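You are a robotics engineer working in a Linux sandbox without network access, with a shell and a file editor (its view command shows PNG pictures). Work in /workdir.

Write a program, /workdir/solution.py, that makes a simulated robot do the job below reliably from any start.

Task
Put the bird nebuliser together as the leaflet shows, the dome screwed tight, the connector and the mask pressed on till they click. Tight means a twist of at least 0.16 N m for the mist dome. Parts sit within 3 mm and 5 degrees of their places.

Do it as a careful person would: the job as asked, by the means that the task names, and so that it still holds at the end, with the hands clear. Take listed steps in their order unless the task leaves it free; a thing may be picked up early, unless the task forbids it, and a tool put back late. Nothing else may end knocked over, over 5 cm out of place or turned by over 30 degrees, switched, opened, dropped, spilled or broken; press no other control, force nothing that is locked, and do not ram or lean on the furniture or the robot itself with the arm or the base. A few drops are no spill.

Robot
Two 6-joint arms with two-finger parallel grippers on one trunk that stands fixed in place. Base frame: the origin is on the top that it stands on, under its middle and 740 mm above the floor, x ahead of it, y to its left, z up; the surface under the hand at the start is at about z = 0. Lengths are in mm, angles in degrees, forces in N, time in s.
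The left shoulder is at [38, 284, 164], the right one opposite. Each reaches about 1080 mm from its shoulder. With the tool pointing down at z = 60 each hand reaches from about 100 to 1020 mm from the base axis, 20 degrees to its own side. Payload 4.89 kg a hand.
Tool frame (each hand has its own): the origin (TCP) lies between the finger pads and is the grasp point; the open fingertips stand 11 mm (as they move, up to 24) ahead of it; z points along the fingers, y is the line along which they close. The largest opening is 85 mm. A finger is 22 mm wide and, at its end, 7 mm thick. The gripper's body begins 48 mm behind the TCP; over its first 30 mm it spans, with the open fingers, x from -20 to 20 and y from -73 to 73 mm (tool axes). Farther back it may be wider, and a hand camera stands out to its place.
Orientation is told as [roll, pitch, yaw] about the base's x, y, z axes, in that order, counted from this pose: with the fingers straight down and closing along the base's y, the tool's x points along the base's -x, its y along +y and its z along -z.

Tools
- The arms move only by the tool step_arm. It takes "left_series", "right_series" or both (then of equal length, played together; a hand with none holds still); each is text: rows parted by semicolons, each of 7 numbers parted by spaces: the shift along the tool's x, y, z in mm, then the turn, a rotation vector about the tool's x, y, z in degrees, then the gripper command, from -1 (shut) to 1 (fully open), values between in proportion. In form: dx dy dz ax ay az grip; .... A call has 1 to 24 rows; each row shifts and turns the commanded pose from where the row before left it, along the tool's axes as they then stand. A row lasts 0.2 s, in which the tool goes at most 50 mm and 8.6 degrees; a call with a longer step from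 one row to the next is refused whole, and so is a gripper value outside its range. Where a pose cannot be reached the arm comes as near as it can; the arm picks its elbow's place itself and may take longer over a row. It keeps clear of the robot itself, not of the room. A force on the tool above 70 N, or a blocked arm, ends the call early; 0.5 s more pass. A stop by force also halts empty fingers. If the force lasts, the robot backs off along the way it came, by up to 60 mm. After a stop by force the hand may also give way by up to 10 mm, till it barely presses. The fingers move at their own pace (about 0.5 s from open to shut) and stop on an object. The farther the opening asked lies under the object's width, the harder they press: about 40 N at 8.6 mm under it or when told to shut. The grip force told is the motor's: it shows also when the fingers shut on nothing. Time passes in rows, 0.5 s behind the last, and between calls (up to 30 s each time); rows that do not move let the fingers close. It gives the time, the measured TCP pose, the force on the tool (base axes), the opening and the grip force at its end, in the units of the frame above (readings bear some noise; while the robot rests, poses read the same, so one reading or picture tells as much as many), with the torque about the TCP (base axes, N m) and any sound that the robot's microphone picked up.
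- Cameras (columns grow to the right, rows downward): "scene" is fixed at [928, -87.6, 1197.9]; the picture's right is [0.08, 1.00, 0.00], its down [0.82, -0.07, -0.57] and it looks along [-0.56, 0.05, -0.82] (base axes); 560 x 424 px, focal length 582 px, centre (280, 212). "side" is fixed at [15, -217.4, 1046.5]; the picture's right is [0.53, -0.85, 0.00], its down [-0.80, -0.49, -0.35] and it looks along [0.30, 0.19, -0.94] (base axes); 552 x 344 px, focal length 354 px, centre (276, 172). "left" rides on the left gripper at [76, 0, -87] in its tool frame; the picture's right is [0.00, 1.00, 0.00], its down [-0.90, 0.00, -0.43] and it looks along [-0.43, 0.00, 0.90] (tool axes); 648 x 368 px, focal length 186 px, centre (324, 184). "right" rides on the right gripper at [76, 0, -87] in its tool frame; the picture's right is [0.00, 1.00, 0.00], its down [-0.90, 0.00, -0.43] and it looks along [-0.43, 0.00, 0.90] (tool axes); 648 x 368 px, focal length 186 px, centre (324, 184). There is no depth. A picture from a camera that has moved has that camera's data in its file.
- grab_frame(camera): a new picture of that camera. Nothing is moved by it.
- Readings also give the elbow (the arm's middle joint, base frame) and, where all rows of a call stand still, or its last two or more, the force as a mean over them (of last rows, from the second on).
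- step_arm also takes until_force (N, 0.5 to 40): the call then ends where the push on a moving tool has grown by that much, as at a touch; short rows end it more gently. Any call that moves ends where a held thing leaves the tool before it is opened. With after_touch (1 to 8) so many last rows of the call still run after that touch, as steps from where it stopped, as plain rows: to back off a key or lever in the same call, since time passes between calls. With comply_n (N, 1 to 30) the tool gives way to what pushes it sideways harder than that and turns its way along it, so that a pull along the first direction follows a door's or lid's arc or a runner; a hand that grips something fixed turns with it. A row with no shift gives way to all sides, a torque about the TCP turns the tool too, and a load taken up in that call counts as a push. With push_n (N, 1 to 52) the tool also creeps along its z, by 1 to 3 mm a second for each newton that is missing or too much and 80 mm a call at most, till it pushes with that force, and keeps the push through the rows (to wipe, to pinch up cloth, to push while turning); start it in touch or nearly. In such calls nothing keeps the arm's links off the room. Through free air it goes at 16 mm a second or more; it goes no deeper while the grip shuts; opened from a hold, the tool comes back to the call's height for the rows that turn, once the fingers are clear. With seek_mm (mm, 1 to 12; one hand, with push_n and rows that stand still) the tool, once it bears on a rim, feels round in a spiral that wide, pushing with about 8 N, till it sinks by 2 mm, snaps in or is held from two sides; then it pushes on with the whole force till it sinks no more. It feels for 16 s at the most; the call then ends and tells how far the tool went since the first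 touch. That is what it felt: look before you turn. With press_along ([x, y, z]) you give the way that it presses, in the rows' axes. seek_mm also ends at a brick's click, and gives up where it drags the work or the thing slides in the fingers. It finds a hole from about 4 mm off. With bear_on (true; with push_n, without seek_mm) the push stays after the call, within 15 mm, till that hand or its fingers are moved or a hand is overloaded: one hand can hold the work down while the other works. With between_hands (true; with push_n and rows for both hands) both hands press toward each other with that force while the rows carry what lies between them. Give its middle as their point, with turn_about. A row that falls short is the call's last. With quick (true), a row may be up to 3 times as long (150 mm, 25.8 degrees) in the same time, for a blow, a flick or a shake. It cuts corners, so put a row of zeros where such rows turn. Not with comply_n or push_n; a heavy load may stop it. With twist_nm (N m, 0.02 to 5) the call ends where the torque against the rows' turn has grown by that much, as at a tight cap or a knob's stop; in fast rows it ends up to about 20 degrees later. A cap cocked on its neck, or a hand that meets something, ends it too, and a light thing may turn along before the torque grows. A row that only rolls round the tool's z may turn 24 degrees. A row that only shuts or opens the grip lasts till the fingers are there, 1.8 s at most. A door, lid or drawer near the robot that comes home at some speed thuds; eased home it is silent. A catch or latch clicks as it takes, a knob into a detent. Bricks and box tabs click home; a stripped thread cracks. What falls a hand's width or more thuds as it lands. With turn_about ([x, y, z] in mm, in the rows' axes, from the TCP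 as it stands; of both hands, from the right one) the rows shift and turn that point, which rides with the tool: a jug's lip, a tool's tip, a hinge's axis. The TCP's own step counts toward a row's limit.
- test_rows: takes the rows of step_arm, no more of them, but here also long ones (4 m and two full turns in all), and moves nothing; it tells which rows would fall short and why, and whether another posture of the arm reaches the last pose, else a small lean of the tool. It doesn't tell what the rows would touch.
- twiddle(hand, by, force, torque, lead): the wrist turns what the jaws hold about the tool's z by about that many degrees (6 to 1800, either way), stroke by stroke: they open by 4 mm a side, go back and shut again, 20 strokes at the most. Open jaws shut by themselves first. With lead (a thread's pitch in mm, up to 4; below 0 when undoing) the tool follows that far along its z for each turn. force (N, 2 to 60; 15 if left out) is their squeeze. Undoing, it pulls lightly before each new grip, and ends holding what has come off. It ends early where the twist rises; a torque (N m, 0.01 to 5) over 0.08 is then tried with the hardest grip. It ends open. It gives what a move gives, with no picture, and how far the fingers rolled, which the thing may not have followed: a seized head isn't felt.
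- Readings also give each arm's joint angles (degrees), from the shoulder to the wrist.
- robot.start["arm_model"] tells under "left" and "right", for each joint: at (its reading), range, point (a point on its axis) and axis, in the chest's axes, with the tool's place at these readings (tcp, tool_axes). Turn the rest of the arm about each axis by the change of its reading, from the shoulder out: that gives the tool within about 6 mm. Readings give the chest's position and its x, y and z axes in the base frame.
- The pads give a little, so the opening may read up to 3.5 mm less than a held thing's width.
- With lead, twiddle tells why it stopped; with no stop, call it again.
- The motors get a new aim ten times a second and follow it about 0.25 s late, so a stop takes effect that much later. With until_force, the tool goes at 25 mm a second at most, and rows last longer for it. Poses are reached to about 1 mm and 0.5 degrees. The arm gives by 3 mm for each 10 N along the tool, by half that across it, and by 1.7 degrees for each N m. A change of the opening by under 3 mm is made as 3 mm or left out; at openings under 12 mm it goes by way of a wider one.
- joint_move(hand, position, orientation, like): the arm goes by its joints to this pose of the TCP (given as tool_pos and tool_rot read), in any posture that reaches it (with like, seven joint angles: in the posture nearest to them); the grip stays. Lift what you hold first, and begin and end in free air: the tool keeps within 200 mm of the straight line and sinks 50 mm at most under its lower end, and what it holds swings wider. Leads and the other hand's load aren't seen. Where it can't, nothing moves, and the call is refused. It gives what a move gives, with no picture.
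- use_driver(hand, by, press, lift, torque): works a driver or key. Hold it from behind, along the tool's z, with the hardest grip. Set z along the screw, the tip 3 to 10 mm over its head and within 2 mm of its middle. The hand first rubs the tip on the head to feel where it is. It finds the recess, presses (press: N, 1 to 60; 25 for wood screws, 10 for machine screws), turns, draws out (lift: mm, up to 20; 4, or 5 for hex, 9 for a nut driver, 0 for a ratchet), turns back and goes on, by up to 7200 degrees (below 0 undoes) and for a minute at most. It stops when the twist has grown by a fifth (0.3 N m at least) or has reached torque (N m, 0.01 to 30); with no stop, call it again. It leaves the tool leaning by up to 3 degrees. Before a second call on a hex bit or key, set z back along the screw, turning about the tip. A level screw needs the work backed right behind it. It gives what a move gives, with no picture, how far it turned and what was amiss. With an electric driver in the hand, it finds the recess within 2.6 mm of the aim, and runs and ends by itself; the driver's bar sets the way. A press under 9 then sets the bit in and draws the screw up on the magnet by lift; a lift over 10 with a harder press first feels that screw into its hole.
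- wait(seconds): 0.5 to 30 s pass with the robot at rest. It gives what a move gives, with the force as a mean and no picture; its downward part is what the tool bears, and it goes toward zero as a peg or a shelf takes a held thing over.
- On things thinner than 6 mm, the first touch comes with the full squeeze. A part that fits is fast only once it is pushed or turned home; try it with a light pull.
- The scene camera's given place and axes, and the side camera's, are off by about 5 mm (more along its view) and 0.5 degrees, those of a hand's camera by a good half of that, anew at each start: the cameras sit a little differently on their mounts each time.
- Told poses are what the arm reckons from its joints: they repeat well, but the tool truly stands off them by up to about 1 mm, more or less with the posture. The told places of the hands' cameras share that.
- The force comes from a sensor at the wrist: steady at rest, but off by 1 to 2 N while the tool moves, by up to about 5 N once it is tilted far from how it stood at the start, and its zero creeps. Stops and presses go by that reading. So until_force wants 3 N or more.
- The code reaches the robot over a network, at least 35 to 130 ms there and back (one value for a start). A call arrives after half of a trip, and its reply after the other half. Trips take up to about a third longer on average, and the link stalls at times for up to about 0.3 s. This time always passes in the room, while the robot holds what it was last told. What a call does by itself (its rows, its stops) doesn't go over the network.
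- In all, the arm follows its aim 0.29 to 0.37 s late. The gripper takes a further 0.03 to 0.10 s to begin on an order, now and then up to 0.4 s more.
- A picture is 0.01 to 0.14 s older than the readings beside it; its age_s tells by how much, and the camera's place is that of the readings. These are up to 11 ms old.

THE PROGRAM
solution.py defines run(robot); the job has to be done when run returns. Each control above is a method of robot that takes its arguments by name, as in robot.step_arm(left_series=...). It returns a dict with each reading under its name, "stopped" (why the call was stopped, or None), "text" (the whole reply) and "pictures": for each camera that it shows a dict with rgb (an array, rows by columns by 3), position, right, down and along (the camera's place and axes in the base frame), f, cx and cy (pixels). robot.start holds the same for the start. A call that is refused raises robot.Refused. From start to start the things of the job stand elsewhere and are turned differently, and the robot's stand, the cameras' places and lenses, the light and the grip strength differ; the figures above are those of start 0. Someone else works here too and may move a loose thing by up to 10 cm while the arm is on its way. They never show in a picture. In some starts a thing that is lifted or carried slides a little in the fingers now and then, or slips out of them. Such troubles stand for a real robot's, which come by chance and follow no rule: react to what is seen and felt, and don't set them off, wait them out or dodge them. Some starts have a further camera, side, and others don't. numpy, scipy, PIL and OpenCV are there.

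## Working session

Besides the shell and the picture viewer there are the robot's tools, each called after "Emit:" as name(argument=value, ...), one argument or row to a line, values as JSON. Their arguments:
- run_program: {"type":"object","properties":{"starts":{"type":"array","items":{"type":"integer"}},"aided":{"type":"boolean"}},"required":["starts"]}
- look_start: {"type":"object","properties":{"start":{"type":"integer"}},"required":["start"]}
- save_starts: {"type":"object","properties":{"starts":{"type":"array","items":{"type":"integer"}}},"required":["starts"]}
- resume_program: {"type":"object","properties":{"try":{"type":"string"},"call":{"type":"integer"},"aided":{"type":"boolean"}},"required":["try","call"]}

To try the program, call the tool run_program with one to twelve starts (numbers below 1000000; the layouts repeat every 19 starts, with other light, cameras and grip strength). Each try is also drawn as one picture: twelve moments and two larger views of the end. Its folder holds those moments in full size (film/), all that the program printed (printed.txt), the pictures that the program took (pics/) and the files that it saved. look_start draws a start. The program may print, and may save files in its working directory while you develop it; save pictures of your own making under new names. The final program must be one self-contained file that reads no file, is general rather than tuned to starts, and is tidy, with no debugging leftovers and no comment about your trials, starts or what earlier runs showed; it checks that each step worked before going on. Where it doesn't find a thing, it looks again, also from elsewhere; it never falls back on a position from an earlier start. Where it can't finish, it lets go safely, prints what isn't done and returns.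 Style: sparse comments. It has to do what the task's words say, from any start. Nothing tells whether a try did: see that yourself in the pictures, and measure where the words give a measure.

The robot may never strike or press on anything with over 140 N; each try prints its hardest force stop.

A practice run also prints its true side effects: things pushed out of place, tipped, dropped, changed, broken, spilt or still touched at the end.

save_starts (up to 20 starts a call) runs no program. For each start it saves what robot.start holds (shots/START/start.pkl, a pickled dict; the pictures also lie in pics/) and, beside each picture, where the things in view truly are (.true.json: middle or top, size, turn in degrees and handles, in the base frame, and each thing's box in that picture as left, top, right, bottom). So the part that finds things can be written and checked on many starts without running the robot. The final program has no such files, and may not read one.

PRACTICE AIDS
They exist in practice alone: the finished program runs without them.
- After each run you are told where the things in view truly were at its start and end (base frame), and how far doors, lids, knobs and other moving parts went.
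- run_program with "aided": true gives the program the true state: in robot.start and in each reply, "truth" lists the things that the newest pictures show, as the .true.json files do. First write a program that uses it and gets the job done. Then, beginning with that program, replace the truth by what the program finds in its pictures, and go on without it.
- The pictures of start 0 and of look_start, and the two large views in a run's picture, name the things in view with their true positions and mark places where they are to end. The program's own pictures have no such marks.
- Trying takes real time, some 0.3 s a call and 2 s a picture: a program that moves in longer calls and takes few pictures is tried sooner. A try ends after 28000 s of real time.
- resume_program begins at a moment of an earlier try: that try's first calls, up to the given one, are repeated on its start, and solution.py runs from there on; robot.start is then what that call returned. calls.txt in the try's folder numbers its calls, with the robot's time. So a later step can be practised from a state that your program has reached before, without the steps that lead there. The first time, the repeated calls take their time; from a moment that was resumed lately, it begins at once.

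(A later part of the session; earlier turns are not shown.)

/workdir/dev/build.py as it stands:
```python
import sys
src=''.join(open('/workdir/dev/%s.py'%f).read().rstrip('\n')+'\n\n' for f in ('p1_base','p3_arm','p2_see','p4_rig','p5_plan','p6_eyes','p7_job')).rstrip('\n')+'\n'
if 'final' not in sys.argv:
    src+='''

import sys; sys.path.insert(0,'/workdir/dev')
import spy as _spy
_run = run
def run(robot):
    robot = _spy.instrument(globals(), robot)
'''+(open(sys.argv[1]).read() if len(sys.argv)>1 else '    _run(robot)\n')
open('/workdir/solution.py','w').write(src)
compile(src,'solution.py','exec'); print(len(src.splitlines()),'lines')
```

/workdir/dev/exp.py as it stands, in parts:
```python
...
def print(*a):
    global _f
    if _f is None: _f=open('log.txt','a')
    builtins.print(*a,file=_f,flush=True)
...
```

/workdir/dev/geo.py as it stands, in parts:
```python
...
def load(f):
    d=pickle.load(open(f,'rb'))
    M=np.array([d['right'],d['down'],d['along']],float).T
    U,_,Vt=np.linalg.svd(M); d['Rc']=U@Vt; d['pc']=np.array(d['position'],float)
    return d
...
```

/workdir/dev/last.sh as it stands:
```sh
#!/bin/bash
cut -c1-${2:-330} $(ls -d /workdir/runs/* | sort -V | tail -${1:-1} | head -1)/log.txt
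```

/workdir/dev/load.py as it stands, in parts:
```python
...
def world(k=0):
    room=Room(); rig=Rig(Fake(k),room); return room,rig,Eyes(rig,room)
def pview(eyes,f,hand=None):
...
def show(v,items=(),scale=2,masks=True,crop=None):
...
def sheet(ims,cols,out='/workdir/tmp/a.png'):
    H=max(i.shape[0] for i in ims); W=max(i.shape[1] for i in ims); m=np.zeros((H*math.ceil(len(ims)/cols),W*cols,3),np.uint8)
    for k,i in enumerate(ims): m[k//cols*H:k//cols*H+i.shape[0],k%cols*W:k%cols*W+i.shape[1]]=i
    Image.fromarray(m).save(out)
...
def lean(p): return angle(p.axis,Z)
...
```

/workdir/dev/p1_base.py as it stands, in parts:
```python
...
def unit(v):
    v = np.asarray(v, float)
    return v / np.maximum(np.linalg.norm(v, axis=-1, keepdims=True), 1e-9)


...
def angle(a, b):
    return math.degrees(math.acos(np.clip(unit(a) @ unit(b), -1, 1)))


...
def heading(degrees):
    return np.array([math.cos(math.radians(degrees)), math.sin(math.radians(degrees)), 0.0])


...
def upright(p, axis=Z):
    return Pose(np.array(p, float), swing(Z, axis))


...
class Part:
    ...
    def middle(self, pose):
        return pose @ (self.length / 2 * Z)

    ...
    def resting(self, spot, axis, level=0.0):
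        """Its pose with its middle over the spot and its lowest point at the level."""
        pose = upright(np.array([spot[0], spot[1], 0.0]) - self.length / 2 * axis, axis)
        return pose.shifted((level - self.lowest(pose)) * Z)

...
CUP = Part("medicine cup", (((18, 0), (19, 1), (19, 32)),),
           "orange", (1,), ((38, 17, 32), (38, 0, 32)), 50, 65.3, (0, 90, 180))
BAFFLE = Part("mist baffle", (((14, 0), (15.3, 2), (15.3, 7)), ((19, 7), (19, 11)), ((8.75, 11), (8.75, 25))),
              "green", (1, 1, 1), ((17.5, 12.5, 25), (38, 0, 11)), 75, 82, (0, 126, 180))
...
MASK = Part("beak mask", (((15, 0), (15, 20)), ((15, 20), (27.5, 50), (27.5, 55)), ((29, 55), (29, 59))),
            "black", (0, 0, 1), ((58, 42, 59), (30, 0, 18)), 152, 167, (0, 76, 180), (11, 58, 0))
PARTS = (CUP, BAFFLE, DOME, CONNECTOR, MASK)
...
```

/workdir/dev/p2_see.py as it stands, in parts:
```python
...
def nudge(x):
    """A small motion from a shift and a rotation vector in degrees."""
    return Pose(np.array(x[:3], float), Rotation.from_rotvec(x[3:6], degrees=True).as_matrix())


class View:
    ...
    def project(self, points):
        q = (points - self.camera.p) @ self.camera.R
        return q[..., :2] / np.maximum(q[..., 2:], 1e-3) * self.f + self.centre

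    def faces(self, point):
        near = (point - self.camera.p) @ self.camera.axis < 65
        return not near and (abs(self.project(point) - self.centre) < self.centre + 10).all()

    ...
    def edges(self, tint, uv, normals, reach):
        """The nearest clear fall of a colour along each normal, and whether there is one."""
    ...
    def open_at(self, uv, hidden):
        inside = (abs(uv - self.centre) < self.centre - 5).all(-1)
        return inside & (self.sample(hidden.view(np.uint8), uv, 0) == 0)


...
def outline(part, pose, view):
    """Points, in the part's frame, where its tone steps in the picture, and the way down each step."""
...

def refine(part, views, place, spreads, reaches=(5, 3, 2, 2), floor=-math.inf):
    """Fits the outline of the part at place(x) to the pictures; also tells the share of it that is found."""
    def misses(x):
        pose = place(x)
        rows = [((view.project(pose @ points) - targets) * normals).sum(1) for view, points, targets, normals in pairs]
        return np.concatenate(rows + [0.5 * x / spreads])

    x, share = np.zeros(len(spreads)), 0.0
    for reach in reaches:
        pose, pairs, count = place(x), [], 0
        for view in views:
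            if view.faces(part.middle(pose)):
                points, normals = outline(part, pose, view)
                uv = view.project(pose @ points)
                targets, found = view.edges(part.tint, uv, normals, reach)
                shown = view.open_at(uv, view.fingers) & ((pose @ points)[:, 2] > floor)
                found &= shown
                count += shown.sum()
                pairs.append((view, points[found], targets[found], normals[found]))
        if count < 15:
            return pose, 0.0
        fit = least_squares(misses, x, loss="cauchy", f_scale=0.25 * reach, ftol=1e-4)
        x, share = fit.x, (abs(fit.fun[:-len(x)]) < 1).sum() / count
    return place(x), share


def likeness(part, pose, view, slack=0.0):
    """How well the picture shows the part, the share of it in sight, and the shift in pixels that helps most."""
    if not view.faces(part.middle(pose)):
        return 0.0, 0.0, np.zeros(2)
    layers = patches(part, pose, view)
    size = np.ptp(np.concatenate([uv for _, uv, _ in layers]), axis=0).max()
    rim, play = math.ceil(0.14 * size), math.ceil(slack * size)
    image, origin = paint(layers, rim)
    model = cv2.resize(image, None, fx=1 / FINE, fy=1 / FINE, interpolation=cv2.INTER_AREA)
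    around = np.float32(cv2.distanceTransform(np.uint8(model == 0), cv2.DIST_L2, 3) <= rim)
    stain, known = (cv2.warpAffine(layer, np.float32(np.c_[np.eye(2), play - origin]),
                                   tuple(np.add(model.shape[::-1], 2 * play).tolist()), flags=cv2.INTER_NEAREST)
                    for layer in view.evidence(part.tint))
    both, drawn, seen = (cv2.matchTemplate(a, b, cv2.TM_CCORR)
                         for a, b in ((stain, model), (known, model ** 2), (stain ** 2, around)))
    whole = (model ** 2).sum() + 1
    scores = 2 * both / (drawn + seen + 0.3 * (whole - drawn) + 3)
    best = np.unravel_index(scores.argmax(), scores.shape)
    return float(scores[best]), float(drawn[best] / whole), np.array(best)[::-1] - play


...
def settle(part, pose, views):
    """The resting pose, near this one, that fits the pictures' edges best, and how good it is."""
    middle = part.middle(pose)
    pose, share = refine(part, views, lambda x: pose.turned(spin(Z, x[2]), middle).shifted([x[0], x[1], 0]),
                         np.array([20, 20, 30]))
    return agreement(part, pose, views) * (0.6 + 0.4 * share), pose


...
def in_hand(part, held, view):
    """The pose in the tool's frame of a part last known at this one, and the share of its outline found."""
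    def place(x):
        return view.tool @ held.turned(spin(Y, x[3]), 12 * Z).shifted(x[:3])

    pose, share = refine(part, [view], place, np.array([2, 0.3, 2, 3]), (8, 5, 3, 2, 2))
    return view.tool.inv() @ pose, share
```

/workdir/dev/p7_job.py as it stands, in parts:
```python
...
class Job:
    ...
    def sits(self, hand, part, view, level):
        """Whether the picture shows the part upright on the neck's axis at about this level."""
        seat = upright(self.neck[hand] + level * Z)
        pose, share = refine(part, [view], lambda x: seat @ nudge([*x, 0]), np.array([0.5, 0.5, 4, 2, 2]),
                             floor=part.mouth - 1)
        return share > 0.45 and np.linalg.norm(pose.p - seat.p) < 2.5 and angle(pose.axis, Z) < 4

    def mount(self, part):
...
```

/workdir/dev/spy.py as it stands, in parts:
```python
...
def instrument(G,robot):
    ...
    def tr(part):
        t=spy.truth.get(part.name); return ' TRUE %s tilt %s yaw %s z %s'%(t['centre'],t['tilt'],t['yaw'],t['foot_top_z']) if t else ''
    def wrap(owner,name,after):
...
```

```bash
cat > /workdir/tmp/t.py <<'E'
exec(open('/workdir/dev/load.py').read())
room,rig,eyes=world(1)
ims=[]
for n in (27,28):
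    v=pview(eyes,'/workdir/runs/020_start1/v%03d.pkl'%n)
    print(v.neck, room.unit.p)
    ims.append(show(v,[(BAFFLE,upright(v.neck+75*Z))] if n==28 else [(BAFFLE,v.tool@v.hold[1])],6,False,(255,110,395,260)))
sheet(ims,2)
E
python3 /workdir/tmp/t.py; cd /workdir; dev/last.sh 1 260 | grep calib
```

```text
[327.17  60.11   1.02] [327.17  60.11   1.02]
[327.17  60.11   1.02] [327.17  60.11   1.02]
    calibrate mount [-1.4   2.4  -0.43] [0.22 0.06 0.28] unit [328.19  59.59   1.09] yaw -0.03 share 0.98 (0.1s)
    calibrate mount [-1.21 -1.73 -3.58] [-0.06 -0.21  0.02] unit [327.17  60.11   1.02] yaw 0.18 share 0.99 (0.1s)
```

View /workdir/tmp/a.png

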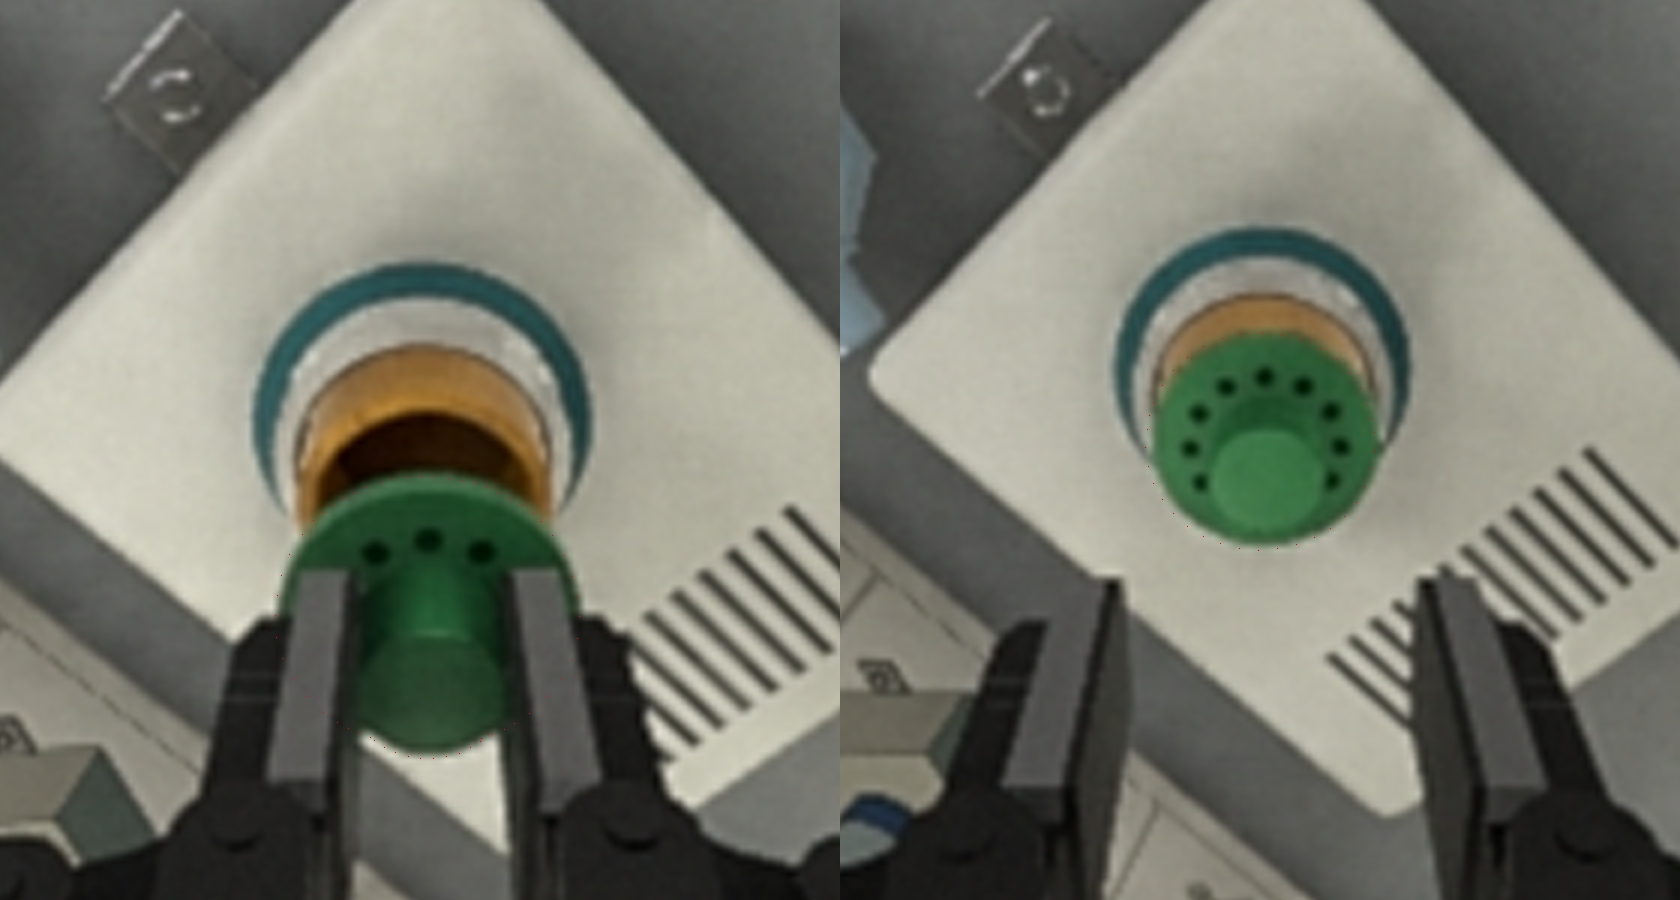

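```bash
cat > /workdir/tmp/t.py <<'E'
exec(open('/workdir/dev/load.py').read())
room,rig,eyes=world(1)
import collections
res=collections.defaultdict(list)
for f in sorted(glob.glob('/workdir/runs/020_start1/v0[0-3]*.pkl'))+sorted(glob.glob('/workdir/runs/019_start1/v0[1-3]*.pkl')):
    v=pview(eyes,f)
    if v.neck is None: continue
    for part in PARTS:
        t=v.truth.get(part.name)
        if not t or t['foot_top_z'][0]>1: continue
        ax=heading(t['yaw']) if t['tilt']>45 else Z
        pose=part.resting(t['centre'],ax,v.neck[2])
        if not v.faces(part.middle(pose)): continue
        sc,pose=settle(part,pose,[v])
        if sc<0.9: continue
        pts,ns=outline(part,pose,v); uv=v.project(pose@pts); tg,ok=v.edges(part.tint,uv,ns,2); ok&=v.open_at(uv,v.fingers)
        r=((tg-uv)*ns).sum(1)[ok]
        A=np.c_[ns[ok],np.ones(ok.sum())]; c=np.linalg.lstsq(A,r,rcond=None)[0]
        d=(part.middle(pose)-v.camera.p)@v.camera.axis
        res[part.name].append((d,c[2],c[2]*d/v.f))
for k,r in res.items():
    print(k); print(np.array(sorted(r)).T)
E
python3 /workdir/tmp/t.py
```

```text
medicine cup
[[134.42 135.53 184.42 184.51 184.59 184.93 185.53 186.79 350.4  351.25 352.11 352.49]
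 [ -0.38  -0.26  -0.16  -0.13  -0.04  -0.1   -0.08  -0.12  -0.17  -0.19   0.14   0.14]
 [ -0.27  -0.19  -0.16  -0.13  -0.04  -0.1   -0.08  -0.12  -0.32  -0.36   0.27   0.27]]
mist baffle
[[135.62 185.24 185.7  186.28 204.21 205.36 404.5  404.61 468.03 469.26 469.37 469.96 470.86]
 [ -0.46  -0.25  -0.44  -0.2   -0.33  -0.34  -0.65  -0.63  -0.08  -0.33  -0.28  -0.32  -0.29]
 [ -0.33  -0.25  -0.44  -0.2   -0.37  -0.38  -1.42  -1.38  -0.21  -0.83  -0.72  -0.81  -0.74]]
mist dome
[[196.24 198.03 206.21 206.78 207.01 207.65 494.58 495.33 495.61]
 [ -0.39  -0.46  -0.38  -0.45  -0.4   -0.42  -0.35  -0.3   -0.26]
 [ -0.41  -0.49  -0.42  -0.51  -0.44  -0.47  -0.93  -0.79  -0.7 ]]
beak mask
[[369.9  410.11 414.2  460.26 461.17 461.38 462.44 462.5  463.02 463.1  463.13 463.22 463.88]
 [  0.06   0.06  -0.14  -0.01  -0.01  -0.01  -0.17   0.03  -0.    -0.2   -0.18  -0.16  -0.16]
 [  0.12   0.13  -0.32  -0.01  -0.03  -0.02  -0.43   0.07  -0.01  -0.5   -0.45  -0.41  -0.4 ]]
ribbed connector
[[118.57 118.62 162.12 164.15 167.63 168.06 201.65 222.88 228.19 241.5  246.25 249.94 250.58 251.62 284.42 285.27 353.46 424.75 456.42 456.49 456.81 457.14 458.37]
 [ -0.35  -0.35  -0.36  -0.36  -0.33  -0.29  -0.48  -0.47  -0.44  -0.47  -0.39  -0.45  -0.46  -0.47  -0.35  -0.41  -0.42  -0.36  -0.35  -0.39  -0.32  -0.38  -0.38]
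 [ -0.23  -0.22  -0.32  -0.32  -0.3   -0.26  -0.52  -0.57  -0.55  -0.61  -0.52  -0.6   -0.61  -0.63  -0.54  -0.63  -0.8   -0.82  -0.86  -0.96  -0.78  -0.94  -0.94]]
```

```bash
cd /workdir/dev; python3 - <<'E'
s=open('p2_see.py').read()
old=s[s.index("def refine("):s.index("def likeness(")]
new='''def refine(part, views, place, spreads, reaches=(5, 3, 2, 2), floor=-math.inf):
    """Fits the outline of the part at place(x) to the pictures; also tells the share of it that is found."""
    def misses(x):
        # The last unknown is how much the blur eats into the outline.
        pose = place(x[:-1])
        rows = [((view.project(pose @ points) - targets) * normals).sum(1) for view, points, targets, normals in pairs]
        return np.concatenate([np.concatenate(rows) - 0.3 - x[-1], 0.5 * x / [*spreads, 0.2]])

    x, share = np.zeros(len(spreads) + 1), 0.0
    for reach in reaches:
        pose, pairs, count = place(x[:-1]), [], 0
        for view in views:
            if view.faces(part.middle(pose)):
                points, normals = outline(part, pose, view)
                uv = view.project(pose @ points)
                targets, found = view.edges(part.tint, uv, normals, reach)
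                shown = view.open_at(uv, view.fingers) & ((pose @ points)[:, 2] > floor)
                found &= shown
                count += shown.sum()
                pairs.append((view, points[found], targets[found], normals[found]))
        if count < 15:
            return pose, 0.0
        fit = least_squares(misses, x, loss="cauchy", f_scale=0.25 * reach, ftol=1e-4)
        x, share = fit.x, (abs(fit.fun[:-len(x)]) < 1).sum() / count
    return place(x[:-1]), share


'''
s=s.replace(old,new)
open('p2_see.py','w').write(s)
s=open('p7_job.py').read()
s=s.replace("np.linalg.norm(pose.p - seat.p) < 2.5 and angle(pose.axis, Z) < 4","np.linalg.norm(part.middle(pose) - part.middle(seat)) < 3.5 and angle(pose.axis, Z) < 5")
open('p7_job.py','w').write(s)
E
cat > /workdir/tmp/t.py <<'E'
exec(open('/workdir/dev/load.py').read())
room,rig,eyes=world(1)
for n,part in ((22,CUP),(28,BAFFLE)):
    v=pview(eyes,'/workdir/runs/020_start1/v%03d.pkl'%n)
    seat=upright(v.neck+part.seat*Z)
    pose, share = refine(part, [v], lambda x: seat @ nudge([*x, 0]), np.array([0.5, 0.5, 4, 2, 2]),floor=part.mouth-1)
    print(pose.p-seat.p,lean(pose),share)
for n in (21,27):
    v=pview(eyes,'/workdir/runs/020_start1/v%03d.pkl'%n)
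    pose,share=in_hand(*v.hold,v); print(pose.p-v.hold[1].p,angle(pose.axis,v.hold[1].axis),share)
E
python3 /workdir/tmp/t.py; python3 build.py
```

```text
[-0.12 -0.09  0.07] 1.555527182667474 1.0
[-0.6   0.52 -1.35] 1.238777528779753 1.0
[ 1.18  0.14 -0.49] 0.8777517364714558 1.0
[ 0.38  0.08 -0.42] 1.93150918448159 1.0
1409 lines
```

Emit:
run_program(
  starts=[1],
  aided=true,
)

```text
start 1: the program ran to its end; ended at 703 s after 463 calls; force stops 0; side effects: none; picture: runs/021_start1/film.png
truly, at the start (base frame, mm): medicine cup middle [324.0, 234.0, 16.0], turned -136.0 degrees; mist baffle middle [230.0, -64.0, 13.0], turned 15.0 degrees; mist dome middle [384.0, -37.0, 29.0], turned 74.0 degrees; ribbed connector middle [194.0, 265.0, 15.0], turned -16.0 degrees; beak mask middle [263.0, -156.0, 30.0], turned 125.0 degrees; leaflet middle [541.0, 139.0, 133.0], turned -92.0 degrees
truly, at the end (base frame, mm): medicine cup middle [329.0, 60.0, 66.0], turned -138.0 degrees; mist baffle middle [329.0, 60.0, 88.0], turned 43.0 degrees; mist dome middle [328.0, 60.0, 91.0], turned -140.0 degrees; ribbed connector middle [328.0, 60.0, 140.0], turned 139.0 degrees; beak mask middle [328.0, 60.0, 181.0], turned 152.0 degrees
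Trying again: the medicine cup is not where it was.
The medicine cup is in place.
The mist baffle is in place.
The mist dome is in place.
The ribbed connector is in place.
Trying again: the beak mask does not sit right.
Trying again: the beak mask is not to be seen.
Trying again: the beak mask is not to be seen.
Trying again: the beak mask is not to be seen.
Trying again: the beak mask is not to be seen.
Stopped: the beak mask could not be fitted.
Not done: beak mask
```

```bash
cd /workdir; dev/last.sh 1 230 | grep -vE 'pic v|identify|best_place' | sed -n '24,150p'
```

```text
#73 t86 step r  [400.4, -520.1, 379.8] [0.1, 0.1, 0.2] F [-0.1, 0.0, 1.0] w 85.2 0.1  
#75 t90 step l  [319.8, 236.9, 122.2] [-0.2, -21.8, 0.0] F [-0.1, 0.2, 0.7] w 85.2 0.1  
#79 t94 step l  [324.1, 238.8, 121.4] [0.0, -22.1, -90.2] F [-0.8, 0.5, -0.5] w 85.2 0.0  
#83 t108 step l  [400.4, 519.8, 380.5] [0.0, 0.1, 0.0] F [-0.2, 0.1, -0.2] w 85.2 0.1  
#85 t113 step r  [417.7, 144.0, 395.6] [-0.4, 0.2, 53.1] F [-0.1, 0.1, 1.0] w 54.0 0.0  
#86 t116 step r  [324.4, 234.4, 94.1] [0.3, 0.0, 60.0] F [0.4, -0.2, 1.1] w 54.0 0.0  
    reach_for right seats True w 38 score 16.6 grasp [323.63 234.07  39.76] [ 0.  0. -1.] release [327.14  59.97  89.88] [ 0.  0. -1.] (15.0s)
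    follow ne cup 0.00 shift [0. 0. 0.] [323.63 234.07  16.  ] lean 0.0 dir 0 TRUE [298.0, 330.0, 16.0] tilt 0 yaw -135.0 z [0.0, 32.0]
#90 t120 step r  [324.5, 234.1, 148.8] [0.2, 0.0, 60.0] F [0.1, 0.0, 0.6] w 54.0 0.0  
>>> Trying again: the medicine cup is not where it was. [110s]
#92 t126 step r  [516.2, -358.2, 416.1] [0.1, 0.1, 18.5] F [-0.2, 0.1, 0.3] w 54.0 0.0  
#93 t128 step r  [399.9, -519.3, 380.1] [0.2, -0.2, -0.1] F [0.1, 0.1, 0.9] w 54.0 0.0  
#95 t131 step l  [321.3, 235.6, 121.8] [0.2, -22.0, -0.2] F [-0.2, 0.0, 0.9] w 85.2 0.1  
#99 t136 step l  [324.5, 236.9, 121.5] [0.2, -22.1, -89.9] F [-0.6, 0.4, -0.9] w 85.2 0.0  
#103 t144 step l  [299.2, 332.6, 121.5] [0.1, -22.2, -90.2] F [-0.3, -0.5, 0.0] w 85.2 0.0  
#107 t150 step l  [296.2, 330.0, 121.7] [0.1, -22.0, 30.2] F [0.4, 0.6, -0.1] w 85.2 0.1  
#111 t158 step l  [399.9, 519.7, 380.2] [0.0, -0.1, -0.2] F [-0.5, 0.0, -0.4] w 85.2 0.2  
#113 t164 step r  [360.7, 211.1, 301.8] [0.0, -0.1, 30.6] F [0.2, -0.7, 0.4] w 54.0 0.0  
#114 t166 step r  [299.3, 331.1, 94.4] [0.1, -0.1, 59.7] F [-0.3, -0.3, 1.2] w 54.0 0.1  
    reach_for right seats True w 38 score 15.9 grasp [298.18 330.24  39.76] [ 0.  0. -1.] release [327.14  59.97  89.88] [ 0.  0. -1.] (12.1s)
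    follow ne cup 0.96 shift [-0.93  0.65  0.  ] [297.25 330.88  16.  ] lean 0.0 dir 0 TRUE [298.0, 330.0, 16.0] tilt 0 yaw -135.0 z [0.0, 32.0]
#118 t168 step r  [298.5, 331.3, 84.1] [0.1, -0.1, 59.7] F [-0.2, -0.2, 0.7] w 54.0 0.0  
#119 t170 step r {'until_force': 6} [298.2, 331.3, 39.6] [0.1, 0.0, 60.2] F [-0.3, 0.0, 0.4] w 54.0 0.0  
    follow ne cup 0.93 shift [-0.03 -0.41  0.  ] [297.22 330.47  16.  ] lean 0.0 dir 0 TRUE [298.0, 330.0, 16.0] tilt 0 yaw -135.0 z [0.0, 32.0]
#122 t173 step r  [298.2, 331.4, 39.8] [0.1, -0.1, 60.2] F [-0.27, 0.28, 1.2] w 37.6 46.5  
#123 t175 step r  [298.2, 331.2, 94.5] [0.1, -0.1, 60.2] F [-0.3, 0.2, -0.6] w 37.6 46.8  
#125 t178 step r  [328.6, 60.8, 121.1] [0.0, 0.0, 51.1] F [0.1, 0.1, 0.3] w 37.6 46.4  
    in_hand ne cup moved [0.87 0.08 0.13] turn 1.3 share 1.00 -> [327.3   60.36  96.95] lean 1.5 dir 51 TRUE [328.0, 60.0, 97.0] tilt 0 yaw -144.0 z [81.0, 113.0] (0.0s)
#128 t180 step r  [328.3, 60.9, 113.8] [0.0, -1.4, 51.0] F [0.0, -0.3, 0.4] w 37.6 46.4  
#129 t182 step r {'until_force': 5} [328.1, 60.6, 101.9] [0.0, -1.4, 51.0] F [0.0, -0.4, 0.4] w 37.6 46.5 UF 
    level 61.8 (0.0s)
#130 t200 step r {'push_n': 12, 'seek_mm': 4} [328.5, 61.4, 89.6] [-0.3, -1.0, 55.4] F [0.5, -0.38, 7.8] w 37.6 46.4  {'the right tool went since the first touch': [0.1, 0.7, -0.4]}
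    level 49.5 (0.0s)
#131 t201 step r  [328.4, 61.3, 89.5] [-0.2, -1.2, 55.3] F [-0.34, 0.21, 0.61] w 54.4 0.0  
#132 t203 step r  [328.1, 62.3, 141.9] [-0.2, -1.2, 55.3] F [0.2, -0.6, -0.2] w 54.4 0.1  
    sits ne cup True off [-0.01  0.04  0.87] lean 1.1 share 1.00 TRUE [328.0, 61.0, 66.0] tilt 0 yaw -138.0 z [50.0, 82.0] (0.0s)
>>> The medicine cup is in place. [203s]
#135 t206 step r  [328.1, 62.3, 141.8] [-0.2, -1.2, 55.3] F [0.22, -0.45, -0.08] w 85.2 0.1  
#137 t208 step r  [223.8, -73.7, 118.4] [0.4, -22.1, 29.8] F [0.2, 0.1, 0.9] w 85.2 0.1  
#141 t213 step r  [226.7, -74.1, 117.9] [0.0, -21.8, 119.9] F [-0.4, 0.5, 0.5] w 85.2 0.2  
#145 t225 step r  [398.9, -520.1, 380.4] [0.0, -0.1, -0.2] F [0.0, 0.2, 0.2] w 85.2 0.0  
#147 t230 step l  [226.7, -64.1, 92.4] [0.1, 0.0, -60.0] F [-0.8, 0.4, 0.2] w 33.6 0.0  
    reach_for left seats True w 17.5 score 17.4 grasp [228.73 -64.36  36.73] [ 0.  0. -1.] release [327.14  59.97 111.85] [ 0.  0. -1.] (13.9s)
    follow baffle 0.99 shift [ 0.81 -0.21  0.  ] [229.54 -64.57  12.5 ] lean 0.0 dir 0 TRUE [230.0, -64.0, 13.0] tilt 0 yaw 15.0 z [0.0, 25.0]
#151 t232 step l  [230.1, -65.0, 81.6] [-0.1, 0.0, -60.0] F [-0.3, 0.5, -0.1] w 33.6 0.0  
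#152 t234 step l {'until_force': 6} [230.2, -65.1, 36.6] [-0.1, 0.0, -60.0] F [-0.2, 0.3, 0.6] w 33.6 0.2  
    follow baffle 0.98 shift [-0.47  0.34  0.  ] [229.07 -64.23  12.5 ] lean 0.0 dir 0 TRUE [230.0, -64.0, 13.0] tilt 0 yaw 15.0 z [0.0, 25.0]
#155 t237 step l  [230.2, -65.1, 36.8] [-0.1, 0.0, -60.0] F [-0.16, 0.35, 0.52] w 17.6 46.7  
#156 t238 step l  [230.1, -64.8, 91.6] [-0.1, 0.0, -60.0] F [-0.2, 0.5, -0.5] w 17.6 46.9  
#158 t241 step l  [329.6, 58.2, 133.8] [0.0, 0.3, -33.1] F [-0.3, 0.3, 0.2] w 17.6 46.7  
    in_hand baffle moved [ 0.13 -0.83  0.62] turn -2.1 share 0.98 -> [327.54  58.52 108.99] lean 1.9 dir 149 TRUE [328.0, 59.0, 110.0] tilt 0 yaw 42.0 z [97.0, 122.0] (0.0s)
#161 t243 step l  [330.9, 59.3, 126.9] [-0.2, 2.1, -33.1] F [-0.2, 0.4, 0.3] w 17.6 46.1  
#162 t245 step l {'until_force': 5} [331.4, 58.8, 112.0] [-0.2, 2.0, -33.0] F [-0.3, 0.3, 0.3] w 17.6 46.8 UF 
    level 74.8 (0.0s)
#163 t246 step l  [331.3, 58.8, 111.9] [-0.2, 1.9, -33.0] F [-0.22, 0.38, 0.18] w 34.0 0.0  
#164 t248 step l  [332.0, 58.1, 167.2] [-0.2, 1.9, -33.0] F [-0.2, 0.4, -0.6] w 34.0 0.0  
    sits baffle True off [ 0.34 -0.06  1.81] lean 2.7 share 1.00 TRUE [329.0, 60.0, 88.0] tilt 0 yaw 43.0 z [75.0, 100.0] (0.0s)
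>>> The mist baffle is in place. [249s]
#167 t251 step l  [331.9, 58.1, 167.1] [-0.2, 2.0, -33.0] F [-0.13, 0.44, -0.6] w 85.2 0.1  
#169 t252 step l  [379.7, -35.1, 134.4] [0.3, -21.7, -29.9] F [-0.4, 0.1, 0.6] w 85.2 0.1  
#173 t257 step l  [383.2, -34.4, 134.6] [-0.1, -21.6, -119.7] F [-0.5, 0.1, -1.4] w 85.2 0.1  
#177 t267 step l  [399.2, 519.5, 380.2] [-0.1, -0.3, 0.0] F [0.1, -0.4, 0.0] w 85.2 0.1  
#179 t273 step r  [390.3, -15.3, 84.4] [0.0, 30.2, 74.2] F [0.5, -0.7, 0.3] w 73.2 0.0  
    reach_for right seats True w 57 score -4.9 grasp [382.22 -41.66  36.83] [-0.13 -0.48 -0.87] release [321.14  54.94  85.5 ] [ 0.66  0.56 -0.5 ] (10.1s)
    follow t dome 0.88 shift [-0.73 -0.4   0.  ] [383.   -36.65  29.  ] lean 90.0 dir 74 TRUE [384.0, -37.0, 29.0] tilt 90 yaw 74.0 z [0.0, 57.0]
#183 t275 step r  [387.5, -20.7, 75.4] [0.0, 30.1, 74.2] F [0.4, -0.2, 0.4] w 73.2 0.0  
#184 t277 step r {'until_force': 6} [381.4, -41.9, 36.6] [0.0, 30.1, 74.3] F [0.3, -0.6, 0.0] w 73.2 0.1  
    follow t dome 0.83 shift [ 0.07 -0.25  0.  ] [383.07 -36.9   29.  ] lean 90.0 dir 74 TRUE [384.0, -37.0, 29.0] tilt 90 yaw 74.0 z [0.0, 57.0]
#187 t280 step r  [381.2, -41.9, 36.8] [0.0, 30.1, 74.2] F [0.2, -0.54, 0.49] w 56.9 46.3  
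#188 t282 step r  [380.9, -42.3, 91.3] [0.1, 30.1, 74.2] F [0.2, -0.7, -0.7] w 56.9 47.0  
#190 t287 step r  [320.5, 54.3, 147.8] [0.1, -60.2, 39.8] F [0.4, 0.2, 1.4] w 56.9 47.0  
    in_hand t dome moved [-0.77  0.11  1.15] turn -0.7 share 0.68 -> [327.38  60.37 153.68] lean 0.9 dir -134 TRUE [328.0, 60.0, 154.0] tilt 0 yaw -140.0 z [117.0, 191.0] (0.0s)
#193 t290 step r  [319.6, 54.1, 139.5] [-0.2, -59.4, 40.1] F [0.6, 0.4, 1.2] w 56.9 46.7  
#194 t294 step r {'until_force': 5} [321.2, 54.6, 93.1] [-0.4, -59.8, 40.2] F [3.4, 1.6, 0.7] w 56.9 46.7 UF 
    level 61.4 (0.0s)
#195 t295 step r  [320.0, 54.2, 93.3] [0.1, -59.4, 39.7] F [0.7, 0.73, 1.42] w 73.6 0.0  
#196 t297 step r  [282.7, 22.7, 122.2] [0.6, -59.0, 39.3] F [0.5, 0.7, 0.8] w 73.6 0.1  
#198 t301 step r  [326.0, 59.6, 181.3] [0.3, 0.4, 90.3] F [0.0, -0.1, 0.5] w 76.3 0.0  
#199 t305 step r {'until_force': 8} [326.1, 60.1, 99.3] [0.4, -0.1, 90.3] F [-0.3, 0.7, 0.5] w 76.3 0.1  
#200 t379 twid r {'by': 1260, 'force': 20, 'torque': 0.35, 'lead': 3} [327.1, 60.5, 92.2] [0.0, 0.3, -36.8] F [-0.04, -0.25, 0.48] w 70.0 0.1 the twist at the wrist rose to the torque asked for {'fingers rolled': 1033.0, 'strokes'
#201 t384 step r  [327.1, 60.7, 91.9] [0.0, 0.1, 89.8] F [0.1, 0.0, 0.5] w 75.1 0.1  
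#202 t396 twid r {'by': 1260, 'force': 20, 'torque': 0.35, 'lead': 3} [327.7, 60.4, 92.7] [0.1, 0.1, 84.9] F [-0.24, -0.07, 0.16] w 70.8 0.1 the twist at the wrist rose to the torque asked for {'fingers rolled': 0.0, 'strokes': 2}
#203 t398 step r  [327.4, 60.0, 147.6] [0.1, 0.1, 84.9] F [-0.3, -0.2, 0.9] w 75.6 0.1  
#204 t399 step r  [327.4, 60.0, 147.6] [0.1, 0.1, 84.9] F [-0.19, -0.1, 0.7] w 85.2 0.1  
#206 t401 step r  [325.6, 57.1, 180.7] [-0.1, -29.9, 60.2] F [0.0, 0.2, 0.9] w 85.2 0.0  
    sits t dome True off [-0.07  0.55 -2.33] lean 1.6 share 0.78 TRUE [328.0, 60.0, 91.0] tilt 0 yaw -140.0 z [54.0, 128.0] (0.0s)
>>> The mist dome is in place. [410s]
#210 t407 step r  [400.7, -519.6, 380.0] [0.0, -0.2, 0.1] F [0.2, 0.4, 0.0] w 85.2 0.0  
#212 t410 step l  [245.7, 265.9, 105.6] [0.1, 9.8, 0.0] F [0.3, 0.7, 0.5] w 85.2 0.0  
#216 t415 step l  [193.1, 211.4, 105.5] [0.4, 9.9, -90.1] F [0.4, 0.7, 0.1] w 85.2 0.0  
#220 t421 step l  [244.8, 248.3, 62.6] [-0.5, 50.1, -17.4] F [-0.4, 0.8, -1.5] w 46.0 0.0  
    reach_for left seats True w 30 score 5.3 grasp [204.8  261.31  26.97] [-0.73  0.22 -0.64] release [317.97  67.67 151.63] [ 0.49 -0.41 -0.77] (5.1s)
    follow nector 0.91 shift [-0.53 -0.26  0.  ] [193.27 264.41  15.  ] lean 90.0 dir -17 TRUE [194.0, 265.0, 15.0] tilt 90 yaw -16.0 z [0.0, 30.0]
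#224 t423 step l  [237.6, 249.9, 55.6] [-0.5, 50.1, -17.4] F [0.4, 1.2, -1.1] w 46.0 0.1  
#225 t426 step l {'until_force': 6} [204.5, 260.9, 26.6] [0.2, 50.0, -16.6] F [0.4, 0.9, -1.3] w 46.0 0.0  
    follow nector 0.85 shift [-0.19 -0.27  0.  ] [193.08 264.14  15.  ] lean 90.0 dir -17 TRUE [194.0, 265.0, 15.0] tilt 90 yaw -16.0 z [0.0, 30.0]
#228 t429 step l  [204.5, 260.9, 26.6] [0.2, 49.9, -16.6] F [0.45, 1.06, -1.25] w 30.0 46.2  
#229 t430 step l  [204.4, 260.8, 81.6] [0.2, 49.9, -16.6] F [0.1, 0.8, -1.7] w 30.0 46.8  
#231 t435 step l  [318.4, 66.8, 184.5] [0.1, -40.2, -40.1] F [-0.6, -0.9, 0.8] w 30.0 46.4  
    in_hand nector moved [ 0.65 -1.   -0.7 ] turn 0.1 share 0.87 -> [326.54  58.91 172.86] lean 0.1 dir -118 TRUE [327.0, 59.0, 173.0] tilt 1 yaw 139.0 z [145.0, 201.0] (0.0s)
#234 t438 step l  [320.0, 67.1, 175.4] [0.1, -40.1, -40.1] F [-0.7, -0.8, 0.6] w 30.0 46.8  
#235 t440 step l {'until_force': 5} [320.2, 67.4, 164.6] [0.1, -40.2, -40.1] F [-0.5, -1.1, 0.7] w 30.0 47.1 UF 
    level 125.0 (0.0s)
#236 t444 step l {'push_n': 12, 'seek_mm': 4} [319.3, 68.1, 155.1] [0.1, -41.1, -40.1] F [-1.54, 0.23, 7.45] w 30.0 46.6 stopped in row 3 (left hand): it sank and bears again, or is held from two sides; the commanded pose is now t
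    level 115.7 (0.0s)
#237 t445 step l  [319.2, 68.1, 155.0] [0.1, -41.1, -40.1] F [-0.45, -0.79, 0.74] w 45.6 0.1  
#238 t447 step l  [291.5, 91.5, 196.8] [0.1, -41.2, -40.1] F [-0.6, -1.1, 0.1] w 45.6 0.0  
#240 t450 step l  [327.3, 59.7, 216.5] [-0.1, 0.1, -30.2] F [-0.4, 0.4, 0.4] w 0.0 37.7  
#241 t450 step l  [327.7, 59.8, 204.7] [-0.1, 0.1, -30.2] F [-0.3, 0.1, 0.4] w 0.0 37.9  
#242 t453 step l {'until_force': 6} [328.3, 59.5, 195.9] [-0.1, 0.0, -30.2] F [-0.1, 0.4, 1.3] w 0.0 37.0 UF 
#243 t454 step l {'push_n': 14} [328.5, 59.2, 195.5] [-0.1, 0.1, -30.2] F [-1.73, 1.28, 11.54] w 0.0 36.2  
#244 t455 step l {'push_n': 22} [328.1, 58.8, 191.6] [-0.1, 0.0, -30.2] F [-1.67, 0.99, 14.47] w 0.0 36.8  {'heard': 'snap'}
#245 t457 step l  [327.9, 60.0, 240.5] [-0.1, 0.0, -30.2] F [-0.6, 0.4, -0.5] w 0.0 37.6  
#246 t458 step l  [327.7, 59.7, 241.3] [-0.1, 0.1, -29.9] F [-0.63, 0.36, -0.36] w 85.2 0.1  
#248 t461 step l  [323.2, 60.2, 229.7] [0.0, -29.9, -0.1] F [-0.1, -0.2, 1.1] w 85.2 0.0  
    sits nector True off [-0.05  0.09 -0.08] lean 1.4 share 0.96 TRUE [328.0, 60.0, 140.0] tilt 1 yaw 139.0 z [112.0, 168.0] (0.0s)
>>> The ribbed connector is in place. [472s]
#252 t466 step l  [398.6, 519.6, 381.4] [0.0, 0.0, 0.3] F [-0.4, 0.1, 0.1] w 85.2 0.2  
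#254 t469 step r  [260.9, -153.5, 135.0] [0.0, -22.1, 30.1] F [0.3, -0.6, 0.4] w 85.2 0.1  
#258 t474 step r  [262.0, -150.9, 135.3] [0.1, -22.0, -60.0] F [0.5, -0.8, -0.3] w 85.2 0.1  
#262 t482 step r  [401.0, -519.8, 380.4] [0.0, -0.1, -0.1] F [-0.1, 0.0, 0.4] w 85.2 0.0  
#264 t487 step l  [259.3, -154.8, 114.3] [0.0, 0.2, -59.9] F [-0.3, 0.6, 0.0] w 74.4 0.0  
    reach_for left seats True w 58 score 23.5 grasp [ 261.51 -156.1    61.54] [ 0.  0. -1.] release [327.14  59.97 213.66] [ 0.  0. -1.] (10.0s)
    follow k mask 0.96 shift [ 0.45  0.07 -0.  ] [ 261.96 -156.03   29.5 ] lean 0.0 dir 0 TRUE [263.0, -156.0, 30.0] tilt 0 yaw 125.0 z [0.0, 59.0]
#268 t489 step l  [262.5, -156.2, 106.8] [0.2, 0.0, -60.3] F [-0.6, 0.3, 0.2] w 74.4 0.1  
#269 t492 step l {'until_force': 6} [262.3, -156.3, 62.2] [0.2, 0.1, -60.2] F [-0.5, 0.5, 0.5] w 74.4 0.0  
    follow k mask 0.91 shift [-0.24  0.49  0.  ] [ 261.72 -155.54   29.5 ] lean 0.0 dir 0 TRUE [263.0, -156.0, 30.0] tilt 0 yaw 125.0 z [0.0, 59.0]
```

View /workdir/runs/021_start1/film.png

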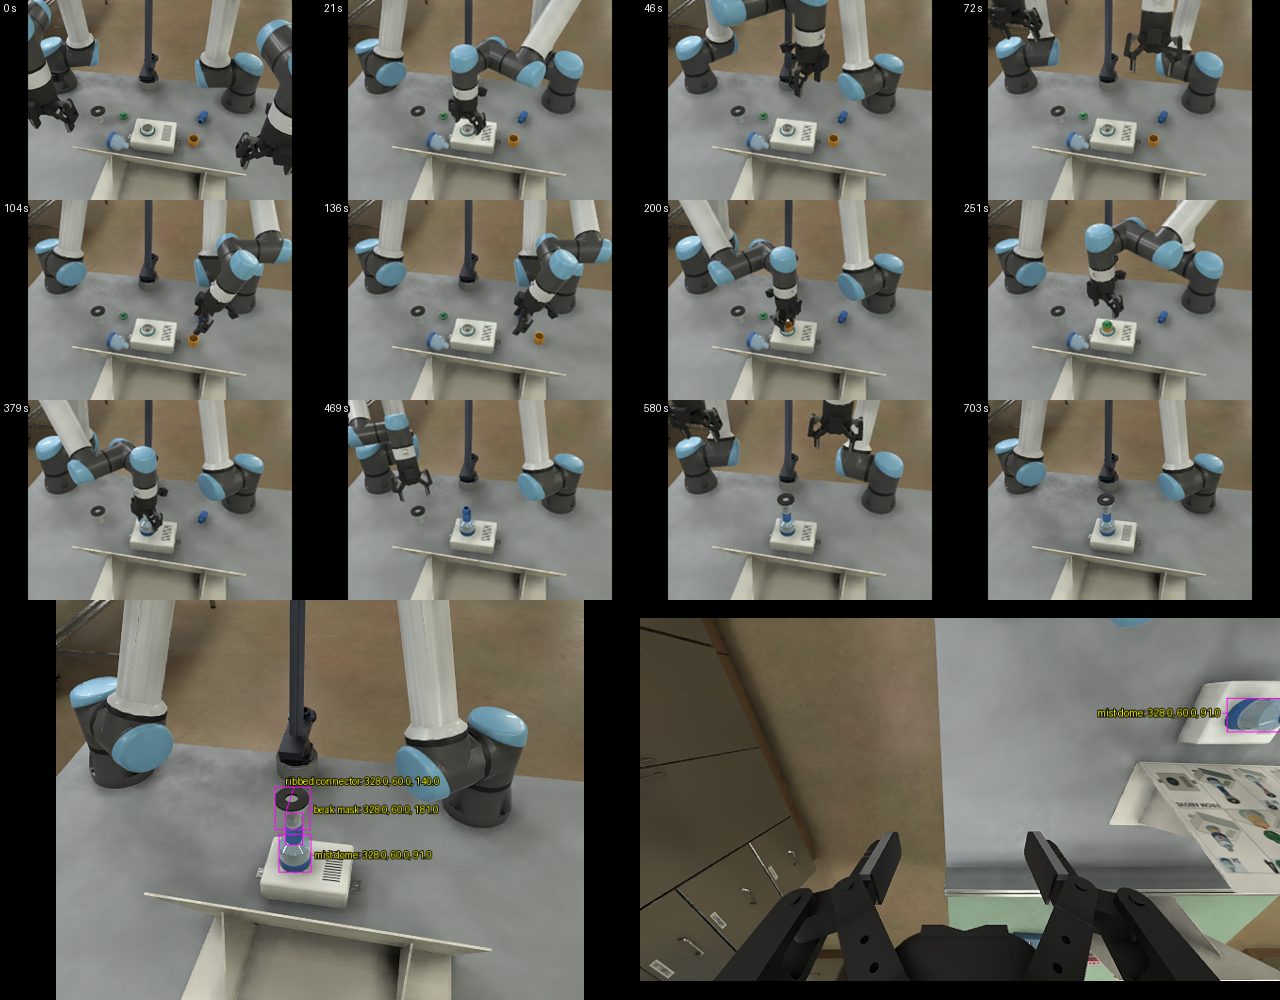

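```bash
cd /workdir; dev/last.sh 1 260 | grep -vE 'identify|best_place' | sed -n '/^#269/,/not to be seen/p' | head -32
```

```text
#269 t492 step l {'until_force': 6} [262.3, -156.3, 62.2] [0.2, 0.1, -60.2] F [-0.5, 0.5, 0.5] w 74.4 0.0  
#271 pic v049 left
    follow k mask 0.91 shift [-0.24  0.49  0.  ] [ 261.72 -155.54   29.5 ] lean 0.0 dir 0 TRUE [263.0, -156.0, 30.0] tilt 0 yaw 125.0 z [0.0, 59.0]
#272 t495 step l  [262.3, -156.4, 62.6] [0.1, 0.0, -60.3] F [-0.48, 0.76, 2.22] w 57.1 46.3  
#273 t497 step l  [262.7, -156.5, 117.5] [0.1, 0.1, -60.3] F [-0.3, 0.1, -0.6] w 57.1 47.1  
#275 t500 step l  [328.4, 59.2, 245.6] [-0.1, 0.1, -33.8] F [0.0, 0.2, -0.2] w 57.1 46.7  
#277 pic v050 left
    in_hand k mask moved [-2.6  -1.08  4.48] turn 0.2 share 0.91 -> [329.36  56.97 208.13] lean 0.3 dir -15 TRUE [328.0, 59.0, 213.0] tilt 0 yaw 152.0 z [183.0, 242.0] (0.0s)
#279 t503 step l  [326.8, 61.7, 250.4] [0.2, -0.3, -33.3] F [-0.2, 0.4, -0.4] w 57.1 47.0  
#281 pic v051 left
    in_hand k mask moved [-0.13 -0.01  0.1 ] turn -0.1 share 0.89 -> [328.43  59.53 212.65] lean 0.3 dir -158 TRUE [327.0, 61.0, 217.0] tilt 0 yaw 153.0 z [188.0, 247.0] (0.0s)
#282 t505 step l  [327.0, 61.8, 242.9] [0.2, -0.3, -33.3] F [-0.4, 0.1, 0.1] w 57.1 46.3  
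#283 t507 step l {'until_force': 5} [327.3, 61.3, 216.2] [-0.3, 0.0, -33.3] F [-0.1, -0.1, 1.8] w 57.1 46.9  
    level 149.1 (0.0s)
#284 t508 step l  [327.2, 61.4, 215.8] [-0.3, 0.0, -33.8] F [-0.15, 0.38, 0.46] w 74.0 0.0  
#285 t510 step l  [327.5, 61.7, 271.2] [-0.3, -0.1, -33.8] F [0.3, 0.7, -0.5] w 74.0 0.0  
#287 t511 step l  [328.0, 59.4, 254.5] [-0.2, 0.0, -30.1] F [-0.3, 0.6, 0.3] w 32.4 0.1  
#288 t512 step l  [327.5, 59.4, 246.1] [-0.3, 0.0, -30.2] F [0.1, 0.3, 0.4] w 32.4 0.0  
#289 t514 step l {'until_force': 6} [328.0, 60.2, 235.4] [-0.2, 0.0, -30.2] F [-0.1, 0.3, 2.1] w 32.9 0.2 UF 
#290 t516 step l {'push_n': 14} [328.3, 60.1, 235.2] [-0.2, -0.1, -30.2] F [-0.87, 0.99, 10.8] w 32.9 0.7  
#291 t518 step l {'push_n': 22} [328.2, 59.5, 234.9] [0.1, 0.0, -30.2] F [-2.33, 2.77, 21.04] w 30.4 7.8  
#292 t519 step l {'push_n': 30} [328.3, 59.5, 234.8] [0.1, 0.0, -30.2] F [-4.02, 4.12, 28.4] w 30.4 7.9  
#293 t521 step l {'push_n': 38} [328.4, 59.6, 234.2] [0.1, 0.1, -30.2] F [-5.35, 5.05, 34.63] w 30.4 7.3  {'heard': 'snap'}
#294 t522 step l  [327.8, 59.8, 244.7] [0.0, -0.3, -30.1] F [-0.2, 0.1, -0.3] w 31.9 0.0 stopped in row 3 (left hand): the held thing left the tool; the commanded pose is now the measured one 
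#295 t523 step l  [327.8, 59.9, 244.7] [0.0, -0.2, -30.1] F [-0.17, 0.07, -0.33] w 85.2 0.1  
#297 t525 step l  [323.7, 62.4, 271.2] [-0.3, -29.9, -30.0] F [-0.4, -0.9, 0.2] w 85.2 0.0  
#299 pic v052 left
    sits k mask False off [ 3.99 -1.77 -5.87] lean 0.9 share 0.97 TRUE [328.0, 60.0, 181.0] tilt 0 yaw 152.0 z [152.0, 211.0] (0.0s)
>>> Trying again: the beak mask does not sit right. [539s]
#301 t528 step l  [380.0, 200.4, 380.0] [-0.1, -15.1, -0.3] F [0.1, -0.5, 0.0] w 85.2 0.0  
#303 pic v053 left
#305 t531 step r  [381.2, -200.1, 379.2] [-0.3, -15.0, -0.1] F [0.4, -0.3, 0.4] w 85.2 0.0  
```

```bash
cat > /workdir/tmp/t.py <<'E'
exec(open('/workdir/dev/load.py').read())
room,rig,eyes=world(1)
ims=[]
v=pview(eyes,'/workdir/runs/021_start1/v050.pkl'); ims.append(show(v,[(MASK,v.tool@v.hold[1])],5,False,(235,130,415,330)))
v=pview(eyes,'/workdir/runs/021_start1/v052.pkl'); ims.append(show(v,[(MASK,upright(v.neck+152*Z))],5,False,(235,60,415,260)))
print(v.neck,eyes.mount['left'].p)
sheet(ims,2)
E
python3 /workdir/tmp/t.py
```

```text
[327.66  59.71  -0.11] [-1.52 -0.01 -0.02]
```

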